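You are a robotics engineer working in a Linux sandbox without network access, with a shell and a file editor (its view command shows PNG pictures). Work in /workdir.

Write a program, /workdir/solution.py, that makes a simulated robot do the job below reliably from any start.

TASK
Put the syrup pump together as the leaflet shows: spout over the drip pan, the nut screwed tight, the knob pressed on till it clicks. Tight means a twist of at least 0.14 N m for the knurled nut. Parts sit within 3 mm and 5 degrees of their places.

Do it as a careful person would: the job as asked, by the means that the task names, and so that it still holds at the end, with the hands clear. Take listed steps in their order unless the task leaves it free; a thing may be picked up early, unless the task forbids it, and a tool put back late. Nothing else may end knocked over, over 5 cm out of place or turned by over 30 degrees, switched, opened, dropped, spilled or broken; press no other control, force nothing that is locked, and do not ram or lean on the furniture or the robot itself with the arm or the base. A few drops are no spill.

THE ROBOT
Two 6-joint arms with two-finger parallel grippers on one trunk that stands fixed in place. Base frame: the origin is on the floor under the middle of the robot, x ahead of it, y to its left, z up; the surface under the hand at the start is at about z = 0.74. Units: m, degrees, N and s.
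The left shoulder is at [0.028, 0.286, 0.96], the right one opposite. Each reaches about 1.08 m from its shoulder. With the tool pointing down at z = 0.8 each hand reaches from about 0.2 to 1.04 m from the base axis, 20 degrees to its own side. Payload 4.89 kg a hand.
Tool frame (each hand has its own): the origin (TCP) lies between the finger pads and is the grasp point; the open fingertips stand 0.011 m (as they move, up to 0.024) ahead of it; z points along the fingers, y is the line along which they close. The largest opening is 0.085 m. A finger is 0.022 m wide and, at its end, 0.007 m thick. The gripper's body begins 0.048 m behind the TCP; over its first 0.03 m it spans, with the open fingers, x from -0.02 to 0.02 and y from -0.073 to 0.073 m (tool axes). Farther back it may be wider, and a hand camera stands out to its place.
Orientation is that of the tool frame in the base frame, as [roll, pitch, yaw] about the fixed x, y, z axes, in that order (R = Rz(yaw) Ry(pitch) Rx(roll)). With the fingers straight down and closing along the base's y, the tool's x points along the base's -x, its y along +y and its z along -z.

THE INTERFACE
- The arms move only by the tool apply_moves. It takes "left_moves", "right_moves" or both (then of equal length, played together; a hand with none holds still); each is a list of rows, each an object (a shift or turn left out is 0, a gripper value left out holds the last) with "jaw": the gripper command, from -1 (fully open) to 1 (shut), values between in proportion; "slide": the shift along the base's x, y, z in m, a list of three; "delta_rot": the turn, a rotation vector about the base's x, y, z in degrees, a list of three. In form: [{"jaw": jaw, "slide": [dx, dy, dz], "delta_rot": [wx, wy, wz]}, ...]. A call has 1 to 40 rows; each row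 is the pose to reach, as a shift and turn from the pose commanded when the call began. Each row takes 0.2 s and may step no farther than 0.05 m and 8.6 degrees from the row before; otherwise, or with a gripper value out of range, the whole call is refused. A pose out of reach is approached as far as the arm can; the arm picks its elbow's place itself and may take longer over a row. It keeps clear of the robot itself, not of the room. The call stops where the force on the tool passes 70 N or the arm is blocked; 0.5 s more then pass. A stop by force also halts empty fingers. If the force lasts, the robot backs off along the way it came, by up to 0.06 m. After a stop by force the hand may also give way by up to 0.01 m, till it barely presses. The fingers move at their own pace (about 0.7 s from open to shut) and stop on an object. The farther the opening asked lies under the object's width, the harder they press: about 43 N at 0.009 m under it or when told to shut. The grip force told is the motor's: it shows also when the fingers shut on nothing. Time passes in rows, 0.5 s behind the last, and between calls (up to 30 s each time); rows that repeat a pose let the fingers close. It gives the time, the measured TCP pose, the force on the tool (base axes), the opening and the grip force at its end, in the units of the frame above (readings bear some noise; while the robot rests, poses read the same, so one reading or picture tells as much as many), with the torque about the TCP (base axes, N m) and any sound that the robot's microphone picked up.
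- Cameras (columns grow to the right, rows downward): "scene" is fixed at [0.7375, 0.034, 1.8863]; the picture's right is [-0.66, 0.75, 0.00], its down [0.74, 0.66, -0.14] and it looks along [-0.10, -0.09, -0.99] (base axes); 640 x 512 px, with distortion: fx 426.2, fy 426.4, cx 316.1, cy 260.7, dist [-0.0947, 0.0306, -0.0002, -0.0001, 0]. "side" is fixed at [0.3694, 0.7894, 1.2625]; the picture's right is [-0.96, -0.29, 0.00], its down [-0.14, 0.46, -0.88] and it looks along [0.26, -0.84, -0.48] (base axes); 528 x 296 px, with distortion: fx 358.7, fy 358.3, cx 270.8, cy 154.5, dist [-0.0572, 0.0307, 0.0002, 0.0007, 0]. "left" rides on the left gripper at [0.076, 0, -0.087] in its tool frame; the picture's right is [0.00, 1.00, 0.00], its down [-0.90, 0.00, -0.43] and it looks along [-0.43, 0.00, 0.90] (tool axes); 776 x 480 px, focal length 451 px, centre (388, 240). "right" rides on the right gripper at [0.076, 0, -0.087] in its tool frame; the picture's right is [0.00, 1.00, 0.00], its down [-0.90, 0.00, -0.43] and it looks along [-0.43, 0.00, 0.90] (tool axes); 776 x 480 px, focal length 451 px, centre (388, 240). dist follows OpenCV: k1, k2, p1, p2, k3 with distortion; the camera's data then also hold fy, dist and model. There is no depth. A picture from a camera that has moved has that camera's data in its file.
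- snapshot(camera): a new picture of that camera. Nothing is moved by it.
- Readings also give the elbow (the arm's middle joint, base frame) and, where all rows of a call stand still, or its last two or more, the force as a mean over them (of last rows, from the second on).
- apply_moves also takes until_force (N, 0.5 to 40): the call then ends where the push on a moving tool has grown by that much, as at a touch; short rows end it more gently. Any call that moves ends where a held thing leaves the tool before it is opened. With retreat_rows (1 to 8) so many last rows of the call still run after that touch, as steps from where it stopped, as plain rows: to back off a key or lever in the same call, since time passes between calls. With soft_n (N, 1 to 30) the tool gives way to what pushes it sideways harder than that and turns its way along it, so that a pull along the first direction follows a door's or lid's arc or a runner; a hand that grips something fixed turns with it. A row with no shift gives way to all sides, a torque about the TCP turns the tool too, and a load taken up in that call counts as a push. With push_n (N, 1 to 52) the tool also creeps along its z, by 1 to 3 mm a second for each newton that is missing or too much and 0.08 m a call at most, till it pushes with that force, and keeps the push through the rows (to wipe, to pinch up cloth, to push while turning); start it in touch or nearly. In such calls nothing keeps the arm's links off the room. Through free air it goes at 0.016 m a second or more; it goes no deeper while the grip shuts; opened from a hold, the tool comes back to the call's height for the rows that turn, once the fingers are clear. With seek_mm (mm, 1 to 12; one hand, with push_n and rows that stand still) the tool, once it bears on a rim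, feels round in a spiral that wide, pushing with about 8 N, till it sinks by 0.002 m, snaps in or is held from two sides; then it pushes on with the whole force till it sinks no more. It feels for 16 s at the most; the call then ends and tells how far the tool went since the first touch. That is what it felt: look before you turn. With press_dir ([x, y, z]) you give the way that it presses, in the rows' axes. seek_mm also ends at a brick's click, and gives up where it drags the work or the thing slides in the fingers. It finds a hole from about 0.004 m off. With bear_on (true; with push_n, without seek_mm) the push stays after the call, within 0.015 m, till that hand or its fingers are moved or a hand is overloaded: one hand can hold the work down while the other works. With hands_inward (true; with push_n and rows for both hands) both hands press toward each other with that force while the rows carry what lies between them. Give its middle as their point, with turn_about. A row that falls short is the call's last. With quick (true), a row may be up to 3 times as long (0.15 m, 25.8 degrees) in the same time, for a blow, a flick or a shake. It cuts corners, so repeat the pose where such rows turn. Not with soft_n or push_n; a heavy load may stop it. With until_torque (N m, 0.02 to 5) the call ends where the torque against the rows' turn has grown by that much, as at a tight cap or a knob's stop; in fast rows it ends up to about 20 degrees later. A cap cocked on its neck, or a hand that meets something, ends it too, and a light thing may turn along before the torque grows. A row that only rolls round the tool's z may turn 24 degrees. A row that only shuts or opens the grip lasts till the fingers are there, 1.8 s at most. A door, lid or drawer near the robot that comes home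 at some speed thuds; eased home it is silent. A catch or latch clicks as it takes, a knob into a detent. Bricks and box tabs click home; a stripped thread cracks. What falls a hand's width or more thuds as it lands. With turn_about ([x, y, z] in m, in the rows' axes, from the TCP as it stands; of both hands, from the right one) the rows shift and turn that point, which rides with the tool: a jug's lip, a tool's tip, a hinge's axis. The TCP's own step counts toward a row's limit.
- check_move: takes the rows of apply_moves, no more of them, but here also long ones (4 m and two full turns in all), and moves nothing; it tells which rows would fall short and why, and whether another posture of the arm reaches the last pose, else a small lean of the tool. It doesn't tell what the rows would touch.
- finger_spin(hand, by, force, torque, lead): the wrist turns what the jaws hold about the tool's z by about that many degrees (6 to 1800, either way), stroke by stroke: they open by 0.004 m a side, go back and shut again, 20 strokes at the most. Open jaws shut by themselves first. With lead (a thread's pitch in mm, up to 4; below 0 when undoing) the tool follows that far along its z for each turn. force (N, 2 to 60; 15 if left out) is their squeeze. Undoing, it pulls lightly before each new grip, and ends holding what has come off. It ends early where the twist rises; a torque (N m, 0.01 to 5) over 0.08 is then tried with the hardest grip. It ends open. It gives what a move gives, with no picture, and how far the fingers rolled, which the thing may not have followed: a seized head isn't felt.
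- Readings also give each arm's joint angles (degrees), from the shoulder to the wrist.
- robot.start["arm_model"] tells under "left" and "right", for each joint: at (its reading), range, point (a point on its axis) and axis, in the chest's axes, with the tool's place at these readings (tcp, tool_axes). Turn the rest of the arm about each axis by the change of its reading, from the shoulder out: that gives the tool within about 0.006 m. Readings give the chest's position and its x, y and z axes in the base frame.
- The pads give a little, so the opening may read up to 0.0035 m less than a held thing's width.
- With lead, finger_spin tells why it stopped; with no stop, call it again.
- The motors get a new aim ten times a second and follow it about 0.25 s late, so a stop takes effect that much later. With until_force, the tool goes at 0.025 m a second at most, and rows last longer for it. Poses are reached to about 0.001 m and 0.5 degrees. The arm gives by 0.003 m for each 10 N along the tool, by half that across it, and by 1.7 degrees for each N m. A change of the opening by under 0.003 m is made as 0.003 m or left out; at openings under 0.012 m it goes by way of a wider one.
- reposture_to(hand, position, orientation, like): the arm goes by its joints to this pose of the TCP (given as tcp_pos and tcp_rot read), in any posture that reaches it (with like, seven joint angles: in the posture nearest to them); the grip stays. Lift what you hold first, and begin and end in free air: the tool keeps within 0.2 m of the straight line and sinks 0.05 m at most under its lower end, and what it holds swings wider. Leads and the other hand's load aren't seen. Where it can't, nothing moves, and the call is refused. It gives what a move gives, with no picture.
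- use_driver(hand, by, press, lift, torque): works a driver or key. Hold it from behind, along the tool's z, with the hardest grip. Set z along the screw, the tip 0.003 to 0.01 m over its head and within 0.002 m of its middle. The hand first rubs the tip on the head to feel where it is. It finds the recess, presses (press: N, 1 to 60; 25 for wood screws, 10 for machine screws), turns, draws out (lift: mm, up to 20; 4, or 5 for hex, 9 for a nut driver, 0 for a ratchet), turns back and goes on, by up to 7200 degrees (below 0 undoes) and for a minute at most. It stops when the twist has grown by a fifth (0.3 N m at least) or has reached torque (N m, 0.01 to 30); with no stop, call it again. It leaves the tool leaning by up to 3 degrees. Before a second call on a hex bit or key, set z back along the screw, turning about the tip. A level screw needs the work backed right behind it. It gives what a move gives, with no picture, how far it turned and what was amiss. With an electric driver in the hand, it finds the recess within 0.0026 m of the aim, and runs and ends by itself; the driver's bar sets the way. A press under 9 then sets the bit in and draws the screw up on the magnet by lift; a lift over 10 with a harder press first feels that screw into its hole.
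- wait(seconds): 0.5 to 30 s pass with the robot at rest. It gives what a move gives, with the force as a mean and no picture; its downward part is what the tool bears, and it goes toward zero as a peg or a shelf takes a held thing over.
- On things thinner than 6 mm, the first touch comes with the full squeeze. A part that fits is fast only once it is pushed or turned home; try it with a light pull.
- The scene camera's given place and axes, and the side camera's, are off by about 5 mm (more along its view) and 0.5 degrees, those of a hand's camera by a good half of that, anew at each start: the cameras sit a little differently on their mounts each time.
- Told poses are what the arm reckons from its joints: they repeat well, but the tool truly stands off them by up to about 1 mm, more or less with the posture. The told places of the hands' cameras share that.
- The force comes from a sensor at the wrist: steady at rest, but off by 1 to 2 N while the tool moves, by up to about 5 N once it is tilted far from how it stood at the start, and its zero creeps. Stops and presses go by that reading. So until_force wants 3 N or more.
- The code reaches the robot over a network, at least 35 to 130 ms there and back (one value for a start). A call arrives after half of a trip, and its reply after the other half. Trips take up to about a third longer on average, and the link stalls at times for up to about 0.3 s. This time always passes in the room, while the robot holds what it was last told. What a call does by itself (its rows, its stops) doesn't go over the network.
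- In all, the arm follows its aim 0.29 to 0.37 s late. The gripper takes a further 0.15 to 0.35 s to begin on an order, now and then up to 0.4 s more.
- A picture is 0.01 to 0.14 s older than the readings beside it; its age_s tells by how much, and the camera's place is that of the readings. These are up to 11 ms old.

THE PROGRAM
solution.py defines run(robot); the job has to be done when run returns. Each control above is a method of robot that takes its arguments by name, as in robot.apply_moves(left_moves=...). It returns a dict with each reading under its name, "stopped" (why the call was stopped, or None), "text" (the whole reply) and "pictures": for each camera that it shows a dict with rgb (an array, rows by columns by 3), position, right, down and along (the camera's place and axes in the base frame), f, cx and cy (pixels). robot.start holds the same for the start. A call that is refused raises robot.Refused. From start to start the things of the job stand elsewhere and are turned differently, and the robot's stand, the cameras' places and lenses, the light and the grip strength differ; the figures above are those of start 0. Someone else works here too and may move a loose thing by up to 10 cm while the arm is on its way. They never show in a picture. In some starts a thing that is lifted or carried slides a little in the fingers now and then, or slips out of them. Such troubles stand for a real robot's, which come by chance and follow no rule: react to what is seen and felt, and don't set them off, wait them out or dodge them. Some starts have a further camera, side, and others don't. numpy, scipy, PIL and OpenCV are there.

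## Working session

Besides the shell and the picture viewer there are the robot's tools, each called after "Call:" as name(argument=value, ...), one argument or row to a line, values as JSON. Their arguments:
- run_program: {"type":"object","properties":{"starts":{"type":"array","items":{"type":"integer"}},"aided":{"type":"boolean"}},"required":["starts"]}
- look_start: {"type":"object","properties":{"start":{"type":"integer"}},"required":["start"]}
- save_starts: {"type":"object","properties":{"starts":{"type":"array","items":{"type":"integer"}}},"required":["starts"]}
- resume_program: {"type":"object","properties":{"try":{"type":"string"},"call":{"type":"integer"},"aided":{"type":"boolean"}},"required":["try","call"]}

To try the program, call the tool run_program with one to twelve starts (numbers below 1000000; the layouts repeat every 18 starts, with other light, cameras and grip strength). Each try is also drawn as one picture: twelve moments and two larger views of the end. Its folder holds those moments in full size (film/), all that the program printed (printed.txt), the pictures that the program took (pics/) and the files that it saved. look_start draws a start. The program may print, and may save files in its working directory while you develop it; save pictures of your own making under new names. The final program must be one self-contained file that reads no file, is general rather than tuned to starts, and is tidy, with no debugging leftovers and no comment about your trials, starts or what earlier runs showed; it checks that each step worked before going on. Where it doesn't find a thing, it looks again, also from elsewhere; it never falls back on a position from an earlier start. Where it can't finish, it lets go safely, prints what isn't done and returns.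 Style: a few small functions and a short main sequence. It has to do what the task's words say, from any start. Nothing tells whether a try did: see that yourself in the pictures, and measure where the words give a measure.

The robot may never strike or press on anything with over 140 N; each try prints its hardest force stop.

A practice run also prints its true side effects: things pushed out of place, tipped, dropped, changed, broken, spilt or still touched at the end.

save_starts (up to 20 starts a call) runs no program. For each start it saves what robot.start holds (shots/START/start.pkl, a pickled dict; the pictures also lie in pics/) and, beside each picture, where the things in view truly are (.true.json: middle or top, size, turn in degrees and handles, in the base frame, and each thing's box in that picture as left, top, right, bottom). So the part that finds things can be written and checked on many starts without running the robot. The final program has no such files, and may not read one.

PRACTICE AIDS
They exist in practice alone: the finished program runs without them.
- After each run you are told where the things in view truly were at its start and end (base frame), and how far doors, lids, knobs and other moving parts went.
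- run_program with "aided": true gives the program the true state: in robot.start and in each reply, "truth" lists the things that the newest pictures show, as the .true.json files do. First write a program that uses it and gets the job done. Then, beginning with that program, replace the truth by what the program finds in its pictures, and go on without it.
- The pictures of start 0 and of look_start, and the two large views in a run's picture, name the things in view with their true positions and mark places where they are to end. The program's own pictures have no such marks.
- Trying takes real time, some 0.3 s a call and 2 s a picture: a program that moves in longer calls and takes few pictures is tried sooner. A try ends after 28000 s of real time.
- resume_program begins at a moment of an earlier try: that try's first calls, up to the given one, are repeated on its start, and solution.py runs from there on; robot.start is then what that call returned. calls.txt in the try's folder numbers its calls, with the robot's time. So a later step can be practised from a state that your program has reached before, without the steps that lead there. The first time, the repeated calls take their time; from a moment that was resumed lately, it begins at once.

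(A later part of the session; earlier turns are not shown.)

View /workdir/pics/a.png

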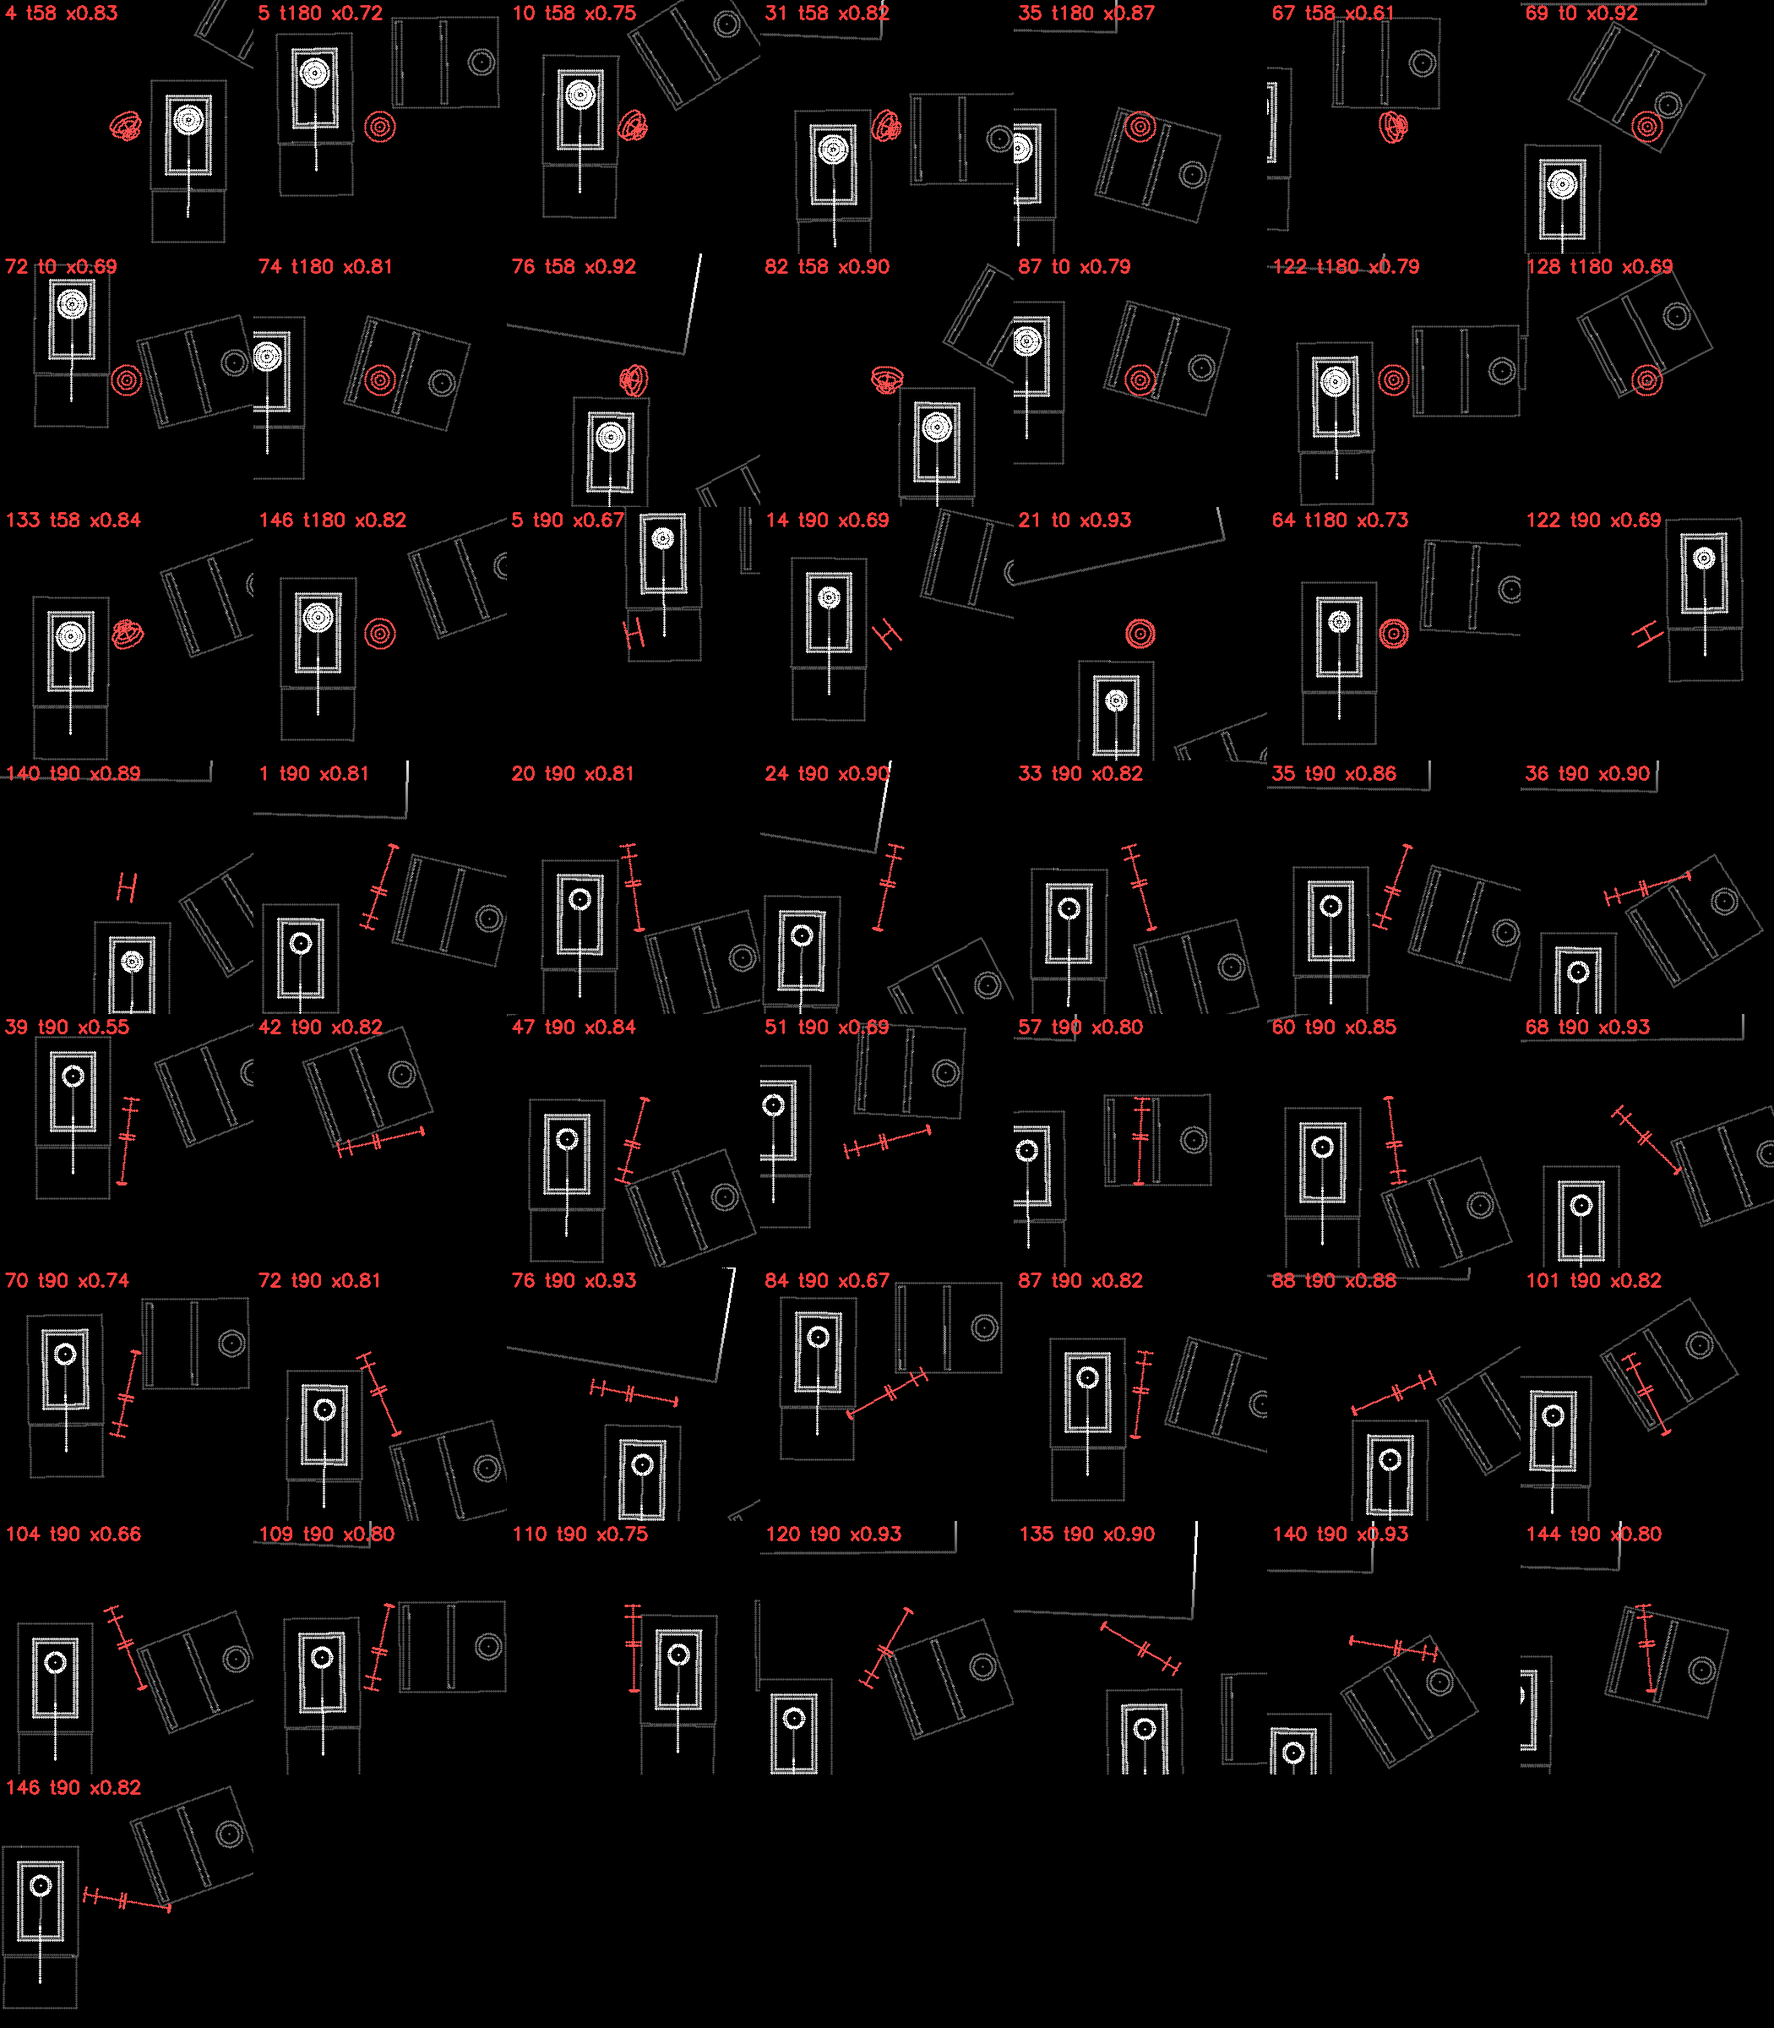

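```bash
cd /workdir; wc -l src/*.py; cat src/p1*.py src/p2*.py
```

```text
  185 src/p1_geo.py
  312 src/p2_see.py
  229 src/p3_arm.py
  120 src/p4_plan.py
  186 src/p5_bench.py
  222 src/p6_work.py
 1254 total
"""Puts the syrup pump together: jar, pump body, plunger, nut and knob, in the leaflet's order.

Things are found by laying models of them over the pictures. Poses are 4 x 4 matrices in the
base frame, in metres and degrees; the models' measures are written in millimetres.
"""
from collections import namedtuple
from contextlib import contextmanager, suppress
from functools import lru_cache
from itertools import chain, islice, product

import cv2
import numpy as np
from numpy.lib.stride_tricks import sliding_window_view
from numpy.linalg import inv, norm
from scipy.spatial import KDTree
from scipy.spatial.distance import cdist
from scipy.spatial.transform import Rotation

MM = 0.001
TABLE = 0.74
X, Y, Z = np.eye(3)
PLAIN, BRIGHT, BLACK, RED, GOLD, BLUE = range(-1, 5)


# ---------------------------------------------------------------- geometry

def frame(at=(0, 0, 0), turn=(0, 0, 0)):
    pose = np.eye(4)
    pose[:3, :3], pose[:3, 3] = cv2.Rodrigues(np.radians(turn, dtype=float))[0], at
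    return pose


def put(pose, points):
    return points @ pose[:3, :3].T + pose[:3, 3]


def put_each(poses, points):
    return points @ poses[:, :3, :3].transpose(0, 2, 1) + poses[:, None, :3, 3]


def raised(pose, height):
    return frame(Z * height) @ pose


def unit(vectors):
    return vectors / (norm(vectors, axis=-1, keepdims=True) + 1e-12)


def turn_of(pose):
    return Rotation.from_matrix(pose[:3, :3]).as_rotvec(degrees=True)


def line(a, b, radius=0, step=2.5):
    """Samples of an edge: point, direction and, for a cylinder's side, its signed radius."""
    count = int(norm(b - a) / step) + 1
    points = a + np.outer(np.arange(count) + 0.5, b - a) / count
    return np.c_[points, np.tile([*unit(b - a), radius], (count, 1))]


def ring(radius, z, step=2.5):
    angle = np.linspace(0, 2 * np.pi, int(6.3 * radius / step) + 2, endpoint=False)
    cos, sin, zero = np.cos(angle), np.sin(angle), 0 * angle
    return np.c_[cos * radius, sin * radius, zero + z, -sin, cos, zero, zero]


def corners(half):
    return np.array([(-1, -1, 1), (1, -1, 1), (1, 1, 1), (-1, 1, 1)]) * half


def cage(top, foot):
    return [*map(line, top, foot), *(line(rim[i - 1], rim[i]) for rim in (top, foot) for i in range(4))]


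Solid = namedtuple("Solid", "pose half round bore colour edges skin")


def box(x, y, z, colour=PLAIN, bore=(0, 0, 0), lean=0, step=10):
    """A box from its widths or ranges; the bore (width, length, depth) is cut into its top."""
    low, high = np.array([(-s / 2, s / 2) if np.isscalar(s) else s for s in (x, y, z)]).T
    half = abs(high - low) / 2
    edges = cage(corners(half), corners(half * (1, 1, -1)))
    if bore[2]:
        mouth = corners((bore[0] / 2, bore[1] / 2, half[2]))
        edges += cage(mouth, mouth - Z * bore[2])
    grid = np.array(list(product(*[np.linspace(-1, 1, int(2 * h / step) + 2) for h in half])))
    skin = grid[abs(grid).max(1) == 1] * half
    skin = skin[(skin[:, 2] < half[2]) | (2 * abs(skin) >= bore)[:, :2].any(1)]
    pose = frame(turn=X * lean) @ frame((low + high) / 2 * MM)
    return Solid(pose, half, False, bore, colour, np.vstack(edges), skin)


def rod(a, b, diameter, colour=PLAIN, bore=(0, 0), rims=(-1, 1), step=8):
    """A cylinder between two points or heights; the bore (diameter, depth) is at its end."""
    a, b = [Z * end if np.isscalar(end) else np.array(end) for end in (a, b)]
    radius, half = diameter / 2, norm(b - a) / 2
    edges = [line(-Z * half, Z * half, side * radius) for side in (-1, 1)]
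    edges += [ring(radius, end * half) for end in rims]
    if bore[1]:
        edges.append(ring(bore[0] / 2, half))
    skin = [ring(radius, z, step) for z in np.linspace(-half, half, int(2 * half / step) + 2)]
    skin += [ring((radius + bore[0] / 2) / 2, z, step) for z in (-half, half)]
    pose = frame((a + b) / 2 * MM, X * np.degrees(np.arctan2((a - b)[1], (b - a)[2])))
    return Solid(pose, (radius, radius, half), True, (bore[0], *bore), colour,
                 np.vstack(edges), np.vstack(skin)[:, :3])


def tube(bends, diameter, colour):
    return [rod((0, *a), (0, *b), diameter, colour, rims=()) for a, b in zip(bends, bends[1:])]


class Shape:
    """A rigid model made of boxes and cylinders, for seeing a thing and for keeping off it."""

    def __init__(self, *solids):
        self.back = inv([s.pose for s in solids])
        self.half = np.array([s.half for s in solids])[:, None] * MM
        self.round = np.array([s.round for s in solids])[:, None]
        self.bore = np.array([s.bore for s in solids])[:, None] * MM * (0.5, 0.5, 1)
        self.edges = np.vstack([np.c_[put(s.pose, s.edges[:, :3] * MM), s.edges[:, 3:6]
                                      @ s.pose[:3, :3].T, s.edges[:, 6] * MM] for s in solids])
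        self.skin = np.vstack([put(s.pose, s.skin * MM) for s in solids])
        self.colours = np.concatenate([[s.colour] * len(s.skin) for s in solids])
        self.middle = (self.skin.min(0) + self.skin.max(0)) / 2
        self.radius = norm(self.skin - self.middle, axis=1).max()

    def distance(self, local, half):
        x, y, z = (abs(local) - half).T
        x = np.where(self.round.T, np.hypot(*local.T[:2]) - half.T[0], x)
        over = np.array([x, np.where(self.round.T, -1, y), z])
        return norm(np.maximum(over, 0), axis=0) + np.minimum(over.max(0), 0)

    def gap(self, points):
        """The least distance from the points to the surface, below zero inside."""
        local = put_each(self.back, points)
        return np.maximum(self.distance(local, self.half),
                          -self.distance(local - self.half * Z, self.bore)).min()

    def span(self, start, ray, half):
        """Where rays enter and leave each solid."""
        first, second = (-half - start) / ray, (half - start) / ray
        a, b = (ray[..., :2] ** 2).sum(2), (start * ray)[..., :2].sum(2)
        c = (start[..., :2] ** 2).sum(2) - half[..., 0] ** 2
        root = np.where(self.round, np.sqrt(np.maximum(b * b - a * c, 0)), np.inf)
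        return (np.maximum(np.minimum(first, second).max(2), (-b - root) / a),
                np.minimum(np.maximum(first, second).min(2), (-b + root) / a))

    def hides(self, points, eye, margin=-0.2 * MM):
        start = put_each(self.back, points)
        ray = put_each(self.back, eye[None]) - start + 1e-12
        enter, leave = np.clip(self.span(start, ray, self.half + margin), 0, 1)
        opens, closes = self.span(start - self.half * Z, ray, self.bore - margin)
        return ((leave > enter) & ((enter < opens) | (leave > closes))).any(0)

    def outline(self, eye, most=600):
        """Points and directions of the edges that show from the eye."""
        edges = self.edges[::len(self.edges) // most + 1]
        points, along, radius = edges[:, :3], edges[:, 3:6], edges[:, 6:]
        across = np.cross(along, eye - points)
        lean = np.minimum(abs(radius) / (norm(across, axis=1, keepdims=True) + 1e-9), 1)
        points = (points + radius * unit(across) * np.sqrt(1 - lean ** 2)
                  + abs(radius) * lean * np.cross(unit(across), along))
        shown = ~self.hides(points, eye)
        return points[shown], along[shown]


SHAPES = {
    "leaflet": Shape(box(420, (-1, 0), (0, 305), BRIGHT, lean=30, step=40)),
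    "housing": Shape(box(98.5, 142.5, (0, 89.5), bore=(57.2, 101.2, 70)),
                     box(95, (74, 141), (0, 9.6), BLACK)),
    "stand": Shape(box(139, 118, (0, 7.5), BLACK), box((-64.5, -57), 108, (7.5, 99), BLACK),
                   box((-5.5, 2), 108, (7.5, 99), BLACK),
                   rod((47.7, 0, 7.5), (47.7, 0, 29), 34, BLACK, (24, 22), [1])),
    "jar": Shape(box(56, 100, (0, 100), BRIGHT, bore=(50.6, 94.6, 97.3))),
    "body": Shape(box(58.4, 103.3, (0, 3)), box(48, 92, (-6, 0)),
                  rod((0, -20, -84.4), (0, -20, 44.7), 26.8, BRIGHT, bore=(22, 65)),
                  *tube([(-7, -75.7), (28, -75.7), (34, -69.7), (34, 36.2), (40, 42.2),
                         (101.6, 42.2), (107.6, 36.2), (107.6, 20)], 8, BRIGHT)),
    "plunger": Shape(rod(0, 2.2, 15.6, BLUE, rims=()), rod(2.2, 17, 19.2, BLUE),
                     rod(17, 50, 17, rims=()), rod(50, 55, 19.3, BLUE),
                     rod(55, 113.7, 12), rod(113.7, 115, 8.9, rims=[1])),
    "nut": Shape(rod(16.5, 0, 37.5, GOLD, (27.5, 12), [1]),
                 rod(16.5, 18, 35.2, GOLD, (12.7, 2), [1])),
    "knob": Shape(rod(13, 0, 23, RED, bore=(12.5, 12)), rod(13, 22, 39.3, RED),
                  rod(22, 27, 22, RED, rims=())),
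}


# ---------------------------------------------------------------- seeing

WORKTOP = np.array([(x, y, TABLE) for x in np.arange(0.22, 1.15, 0.01)
                    for y in np.arange(-0.78, 0.78, 0.01)])
LIKELY, FAINT = 0.47, 0.33  # shares of a model's edges that a picture bears out
Match = namedtuple("Match", "score share colour pose")


class View:
    """One picture with its camera's pose and the shapes known to stand in front."""

    def __init__(self, picture, mount=np.eye(4)):
        self.rgb, self.screens = picture["rgb"], []
        self.pose = np.eye(4)
        self.pose[:3] = np.transpose([picture[k] for k in ("right", "down", "along", "position")])
        self.pose = self.pose @ mount
        self.focal = np.array([picture["f"], picture.get("fy", picture["f"])])
        self.centre = np.array([picture["cx"], picture["cy"]]) - 0.5
        self.bend = picture.get("dist", (0, 0))[:2]
        self.tone = cv2.GaussianBlur(np.log(self.rgb.astype(np.float32) + 40), (0, 0), 0.7)
        middle = WORKTOP[(norm(WORKTOP - WORKTOP.mean(0), axis=1) < 0.5) & self.shows(WORKTOP)]
        samples = np.vstack([self.sample(self.tone, middle), *self.tone[::60, ::60]])
        self.tint = self.tone - np.median(samples, axis=0)
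        red, green, blue = self.tint.transpose(2, 0, 1)
        warm, yellow = red - green, green - blue
        shades = [np.minimum(green, blue) - 0.15, -0.45 - np.maximum(red, blue),
                  warm - np.maximum(yellow, 0) - 0.2, yellow - 0.2, blue - red - 0.2]
        self.trust = np.ones_like(red)
        self.colours = np.clip(np.array(shades) / 0.15, 0, 1)

    def pixels(self, points):
        seen = put(inv(self.pose), points)
        flat = seen[..., :2] / np.maximum(seen[..., 2:], MM)
        r2 = np.minimum((flat ** 2).sum(-1, keepdims=True), 2)
        return flat * (1 + self.bend[0] * r2 + self.bend[1] * r2 ** 2) * self.focal + self.centre

    def point(self, pixel, height):
        flat = bent = (pixel - self.centre) / self.focal
        for _ in range(8):
            flat = bent / (1 + self.bend[0] * (flat @ flat) + self.bend[1] * (flat @ flat) ** 2)
        ray = self.pose[:3, :3] @ [*flat, 1]
        return self.pose[:3, 3] + ray * (height - self.pose[2, 3]) / ray[2]

    def sample(self, image, points):
        columns, rows = self.pixels(points).round().astype(int).T
        return image[rows.clip(0, image.shape[0] - 1), columns.clip(0, image.shape[1] - 1)]

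    def table(self):
        """The part of the picture that the table takes up, with all that stands on it."""
        red, green, blue = cv2.blur(self.tint, (5, 5)).transpose(2, 0, 1)
        bare = np.uint8((abs(green) < 0.25) & (abs(red - blue) < 0.07))
        bare = cv2.morphologyEx(bare, cv2.MORPH_OPEN, np.ones((9, 9)))
        _, labels, sizes, _ = cv2.connectedComponentsWithStats(bare)
        hull = cv2.convexHull(cv2.findNonZero(np.uint8(labels == np.argmax([0, *sizes[1:, 4]]))))
        return cv2.erode(cv2.fillConvexPoly(0 * bare, hull, 1), np.ones((7, 7)))

    def beside(self, shape, pose):
        """The part of the picture that a thing leaves free."""
        hull = cv2.convexHull(np.int32(self.pixels(put(pose, shape.skin))))
        free = cv2.fillConvexPoly(np.ones(self.rgb.shape[:2], np.float32), hull, 0)
        return cv2.erode(free, np.ones((7, 7)))

    def shows(self, points, screens=()):
        pixels = self.pixels(points)
        shown = ((pixels > 3) & (pixels + 4 < self.rgb.shape[1::-1])).all(1)
        for shape, pose, margin in [*self.screens, *screens]:
            shown &= ~shape.hides(put(inv(pose), points), put(inv(pose), self.pose[:3, 3]), margin)
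        return shown

    def outline(self, shape, pose, screens=(), most=600):
        """The edges in view: their model points, pixels and normals in the picture."""
        eye = put(inv(pose), self.pose[:3, 3])
        points, along = shape.outline(eye, most)
        pixels, ahead = self.pixels(put(pose, np.array([points, points + along * 1e-4])))
        cells = np.round(pixels / max(2, 1.5 * MM * self.focal[0] / norm(eye))) @ (1, 10000)
        kept = np.unique(cells, return_index=True)[1]
        kept = kept[self.shows(put(pose, points[kept]), screens)]
        return points[kept], pixels[kept], unit(ahead - pixels)[kept, ::-1] * (1, -1)

    def patches(self, shape, pose, screens=(), most=100):
        """The coloured surface in view: its model points and the colours expected there."""
        chosen = np.flatnonzero(shape.colours != PLAIN)
        chosen = chosen[::len(chosen) // most + 1]
        points = shape.skin[chosen]
        shown = ~shape.hides(points, put(inv(pose), self.pose[:3, 3]))
        shown &= self.shows(put(pose, points), screens)
        return points[shown], shape.colours[chosen][shown]

    def marks(self, shape, pose, screens=()):
        """All that should show of a shape: model points, the map for each, and their weights."""
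        edges, _, normals = self.outline(shape, pose, screens, most=250)
        ways = np.round(np.arctan2(normals[:, 1], normals[:, 0]) * 8 / np.pi).astype(int) % 8
        patches, colours = self.patches(shape, pose, screens)
        counts = np.array([len(edges), len(patches)])
        return np.r_[edges, patches], np.r_[5 + ways, colours], np.repeat((1, 0.3) / (counts + 20), counts)

    def edges_near(self, pixels, normals, reach):
        """How far along each normal the picture has an edge, and how clear that edge is."""
        steps = np.arange(-int(2 * reach) - 2, int(2 * reach) + 3)
        across = pixels[:, None] + normals[:, None] * steps[:, None]
        along = normals[:, None, ::-1] * (1, -1)
        tones = sum(cv2.remap(self.tone, np.float32(across + k * along), None, cv2.INTER_LINEAR,
                              borderMode=cv2.BORDER_REPLICATE) for k in (-1.5, 0, 1.5)) / 3
        slope = norm(tones[:, 2:] - tones[:, :-2], axis=2)
        a, b, c = slope[:, :-2], slope[:, 1:-1], slope[:, 2:]
        offset = steps[2:-2] + np.clip((a - c) / 2 / np.minimum(a - 2 * b + c, -1e-6), -0.5, 0.5)
        weight = (b >= np.maximum(a, c)) * b * b / (b * b + 0.01)
        weight = weight * np.exp(-0.5 * (offset / reach) ** 2)
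        best = np.arange(len(pixels)), weight.argmax(1)
        return offset[best], weight[best]

    def maps(self, shape, spot):
        """A scale that suits a shape, and so shrunk, maps of five colours and eight edge directions."""
        scale = min(1.0, norm(spot - self.pose[:3, 3]) / self.focal[0] / (shape.radius / 25))

        def shrunk(image):
            return cv2.resize(image, None, fx=scale, fy=scale, interpolation=cv2.INTER_AREA)
        rows, columns = np.gradient(shrunk(self.tone), axis=(0, 1))
        power = (rows ** 2 + columns ** 2).sum(2) + 1e-9
        edges = [(((np.cos(a) * columns + np.sin(a) * rows) ** 2).sum(2) / power) ** 3
                 * power / (power + 0.01) for a in np.arange(8) * np.pi / 8]
        edges = edges - np.mean(edges, axis=0) / 2
        return scale, np.float32([*map(shrunk, self.colours), *edges]) * shrunk(self.trust)


def displaced(guess, pivot, away):
    return pivot @ frame(away[:3] * MM, away[3:]) @ inv(pivot) @ guess


def fit(views, shape, guess, slack, reaches, screens=(), pivot=None, start=np.zeros(6)):
    """Draws a pose onto the edges in the views.

    slack: how far the guess may be off, in mm along and in degrees about the pivot's axes.
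    reaches: how many pixels away edges are sought, round by round.
    """
    pivot = frame(put(guess, shape.middle)) if pivot is None else pivot

    def posed(away):
        return displaced(guess, pivot, away * slack)

    away = start
    for reach in reaches:
        pose, nudged = posed(away), [posed(away + nudge) for nudge in np.eye(6) / 100]
        normal, pull = np.eye(6), -away
        for view in views:
            points, pixels, normals = view.outline(shape, pose, screens)
            if len(points):
                offset, weight = view.edges_near(pixels, normals, reach)
                weight = weight / (1 + (2 * offset / reach) ** 2) / (3 * reach)
                slopes = (([view.pixels(put(p, points)) for p in nudged] - pixels) * normals).sum(2) * 100
                normal, pull = normal + slopes * weight @ slopes.T, pull + slopes @ (weight * offset)
        away = away + np.linalg.solve(normal + np.eye(6), pull)
    return judge(views, shape, posed(away), screens, away @ away)


def judge(views, shape, pose, screens=(), doubt=0):
    """How well the views bear a pose out: by all that it explains, and by its share of edges."""
    edges, trust, colours = [0.0] * 10, [1.0] * 10, [0.0]
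    for view in views:
        points, pixels, normals = view.outline(shape, pose, screens)
        if len(points):
            edges.extend(view.edges_near(pixels, normals, 1.2)[1])
            trust.extend(view.sample(view.trust, put(pose, points)))
        points, expected = view.patches(shape, pose, screens)
        columns, rows = view.pixels(put(pose, points)).round().astype(int).T
        colours.extend(view.colours[expected, rows, columns])
    score = np.mean(np.multiply(edges, trust)) + np.mean(colours) / 5 - 0.3 - doubt / 300
    return Match(score * len(edges) ** 0.5, np.mean(edges), np.mean(colours), pose)


def best_of(matches):
    return max(matches, key=lambda match: match.score)


def refit(views, shape, guess, slack, screens=(), pivot=None):
    """The best of the fits that start at the guess and at the likeliest poses round it."""
    pivot = frame(put(guess, shape.middle)) if pivot is None else pivot
    starts, scores = np.random.default_rng(0).normal(size=(2000, 6)), np.zeros(2000)
    poses = np.array([displaced(guess, pivot, start * slack) for start in starts])
    for view in views:
        scale, maps = view.maps(shape, pivot[:3, 3])
        points, channels, weights = view.marks(shape, guess, screens)
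        cells = ((view.pixels(put_each(poses, points)) + 0.5) * scale).astype(int)
        columns, rows = cells.clip(0, np.subtract(maps.shape[:0:-1], 1)).T
        scores += weights @ maps[channels[:, None], rows, columns]
    return best_of(fit(views, shape, guess, slack, (8, 6, 4, 3, 2, 1.5, 1, 1), screens, pivot, start)
                   for start in [np.zeros(6), *starts[scores.argsort()[-12:]]])


def resting(shape, turn, spot):
    pose = frame(spot - put(turn, shape.middle)) @ turn
    return raised(pose, spot[2] - put(pose, shape.skin)[:, 2].min())


def search(view, shape, spot, tried, radius):
    """Slides the shape, turned each way, round a spot in the picture; the best poses first."""
    scale, maps = view.maps(shape, spot)
    reach = int(radius / norm(spot - view.pose[:3, 3]) * view.focal[0] * scale)
    maps = np.pad(maps, [(0, 0), (reach, reach + 2), (reach, reach + 2)])
    windows, found = sliding_window_view(maps, (2 * reach + 1,) * 2, (1, 2)), []
    for pose in (resting(shape, turn, spot) for turn in tried):
        points, channels, weights = view.marks(shape, pose)
        columns, rows = ((view.pixels(put(pose, points)) + 0.5) * scale).astype(int).T
        score = np.tensordot(np.float32(weights), windows[channels, rows, columns], 1)
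        middle = put(pose, shape.middle)
        peak = np.array(np.unravel_index(score.argmax(), score.shape))[::-1] - reach
        place = view.point(view.pixels(middle) + peak / scale, middle[2])
        found.append((score.max(), frame(place - middle) @ pose))
    return [pose for _, pose in sorted(found, key=lambda f: -f[0])]


def turns(headings, tilts=(0,), spins=(0,)):
    return [frame(turn=Z * heading) @ frame(turn=Y * tilt) @ frame(turn=Z * spin)
            for heading, tilt, spin in product(headings, tilts, spins) if tilt % 180 or not spin]


ANY_TURN = [turn for tilt in range(0, 181, 15) for turn in turns(
    range(0, 360, 15), [tilt], np.arange(0, 360, 360 / (1 + round(23 * np.sin(np.radians(tilt))))))]
LEVEL, LOOSE = (10, 10, 1, 0.2, 0.2, 5), (8, 8, 8, 8, 8, 8)
Look = namedtuple("Look", "colour sure slack turns")  # sure: a score that only the thing reaches
LOOKS = {
    "leaflet": Look(BRIGHT, 9, LEVEL, turns(range(54, 127, 3))),
    "housing": Look(BLACK, 8, (10, 10, 1, 0.02, 0.02, 5), turns(range(45, 136, 5))),
    "stand": Look(BLACK, 5.5, LEVEL, turns(range(0, 360, 6))),
    "jar": Look(BRIGHT, 10, LEVEL, turns(range(0, 360, 8), (0, 90, 180), (0, 90))),
    "body": Look(BRIGHT, 7, LOOSE, turns(range(0, 360, 10), (0, 79), (0, 180))
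                 + turns(range(0, 360, 10), [70], [90])),
    "plunger": Look(BLUE, 5.5, LOOSE, turns(range(0, 360, 10), (3, 91))),
    "nut": Look(GOLD, 6, LEVEL, turns([0], (0, 180)) + turns(range(0, 360, 20), [90])),
    "knob": Look(RED, 6, LEVEL, turns([0], (0, 180)) + turns(range(0, 360, 20), [58])),
}


def without(things, *names):
    return {name: pose for name, pose in things.items() if name not in names}


def screens_of(things):
    return [(SHAPES[name], pose, -MM) for name, pose in things.items()]


def gap(points, things, radius=0):
    """The room between balls round the points and the things."""
    least = 1
    for name, pose in things.items():
        shape = SHAPES[name]
        near = cdist(points, [put(pose, shape.middle)])[:, 0] < shape.radius + radius + 0.05
        if near.any():
            least = min(least, shape.gap(put(inv(pose), points[near])) - radius)
    return least


def spots(view, name, things):
    """The places on the table that have most of a thing's colour, other things left aside."""
    shape, level = SHAPES[name], WORKTOP + Z * max(SHAPES[name].middle[2], 0.02)
    colour = view.colours[LOOKS[name].colour] * view.table()
    for other, pose in things.items():
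        if other in ("leaflet", "housing") or LOOKS[other].colour == LOOKS[name].colour:
            colour *= 0.03 * (other != "leaflet") + view.beside(SHAPES[other], pose)
    size = shape.radius * view.focal[0] / (view.pose[2, 3] - TABLE)
    amount = view.sample(cv2.GaussianBlur(colour, (0, 0), size / 4), level) * view.shows(level)
    found = []
    while len(found) < 4 and amount.max() > 0.002:
        found.append(WORKTOP[amount.argmax()])
        amount[norm(WORKTOP - found[-1], axis=1) < min(shape.radius, 0.1) + 0.02] = 0
    return found


def under(name, pose):
    return np.array([*put(pose, SHAPES[name].middle)[:2], TABLE])


def identify(views, name, spot, things, look, radius, reaches, count):
    """The best match for a thing near a spot, among poses that the other things leave room for."""
    shape, matches = SHAPES[name], [Match(0, 0, 0, frame(spot))]
    for view in views:
        if "leaflet" in things:
            view.trust = 0.5 + view.beside(SHAPES["leaflet"], things["leaflet"]) / 2
        rough = (pose for pose in search(view, shape, spot, look.turns, radius)
                 if gap(put(pose, shape.skin), things) > -0.02)
        matches += [fit(views, shape, pose, look.slack, reaches, screens_of(things))
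                    for pose in islice(rough, count)]
    return best_of(matches)


def guesses(view, name, things):
    """Where a picture from far off may show a thing, the likeliest first."""
    found, reaches = [], (3, 2, 1.5, 1)
    for spot in spots(view, name, things):
        radius = min(SHAPES[name].radius, 0.12) + 0.02
        rough = identify([view], name, spot, things, LOOKS[name], radius, reaches, 3)
        fine = identify([view], name, under(name, rough.pose), things, LOOKS[name], 0.02, reaches, 6)
        found.append(best_of([rough, fine]))
    found.sort(key=lambda match: -match.score - 4 * min(match.colour, 0.4))
    return [match.pose for match in found if match.score > 0]


def recognise(views, name, spot, things):
    """A thing in close views: lying as it usually does, or else leaning or on top of something."""
    usual, matches = LOOKS[name], []
    loose = usual._replace(slack=LOOSE)
    for look, height in [(usual, 0), (loose._replace(turns=ANY_TURN), 0),
                         *product([loose], (0.02, 0.06, 0.09, 0.125))]:
        rough = identify(views, name, spot + Z * height, things, look, 0.07, (12, 9, 6, 4, 3, 2, 1), 15)
        level, free = [refit(views, SHAPES[name], rough.pose, np.minimum(slack, 3), screens_of(things))
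                       for slack in (look.slack, LOOSE)]
        matches.append(free if free.score > 1.15 * level.score else level)
        if best_of(matches).score > usual.sure:
            break
    return best_of(matches)
```

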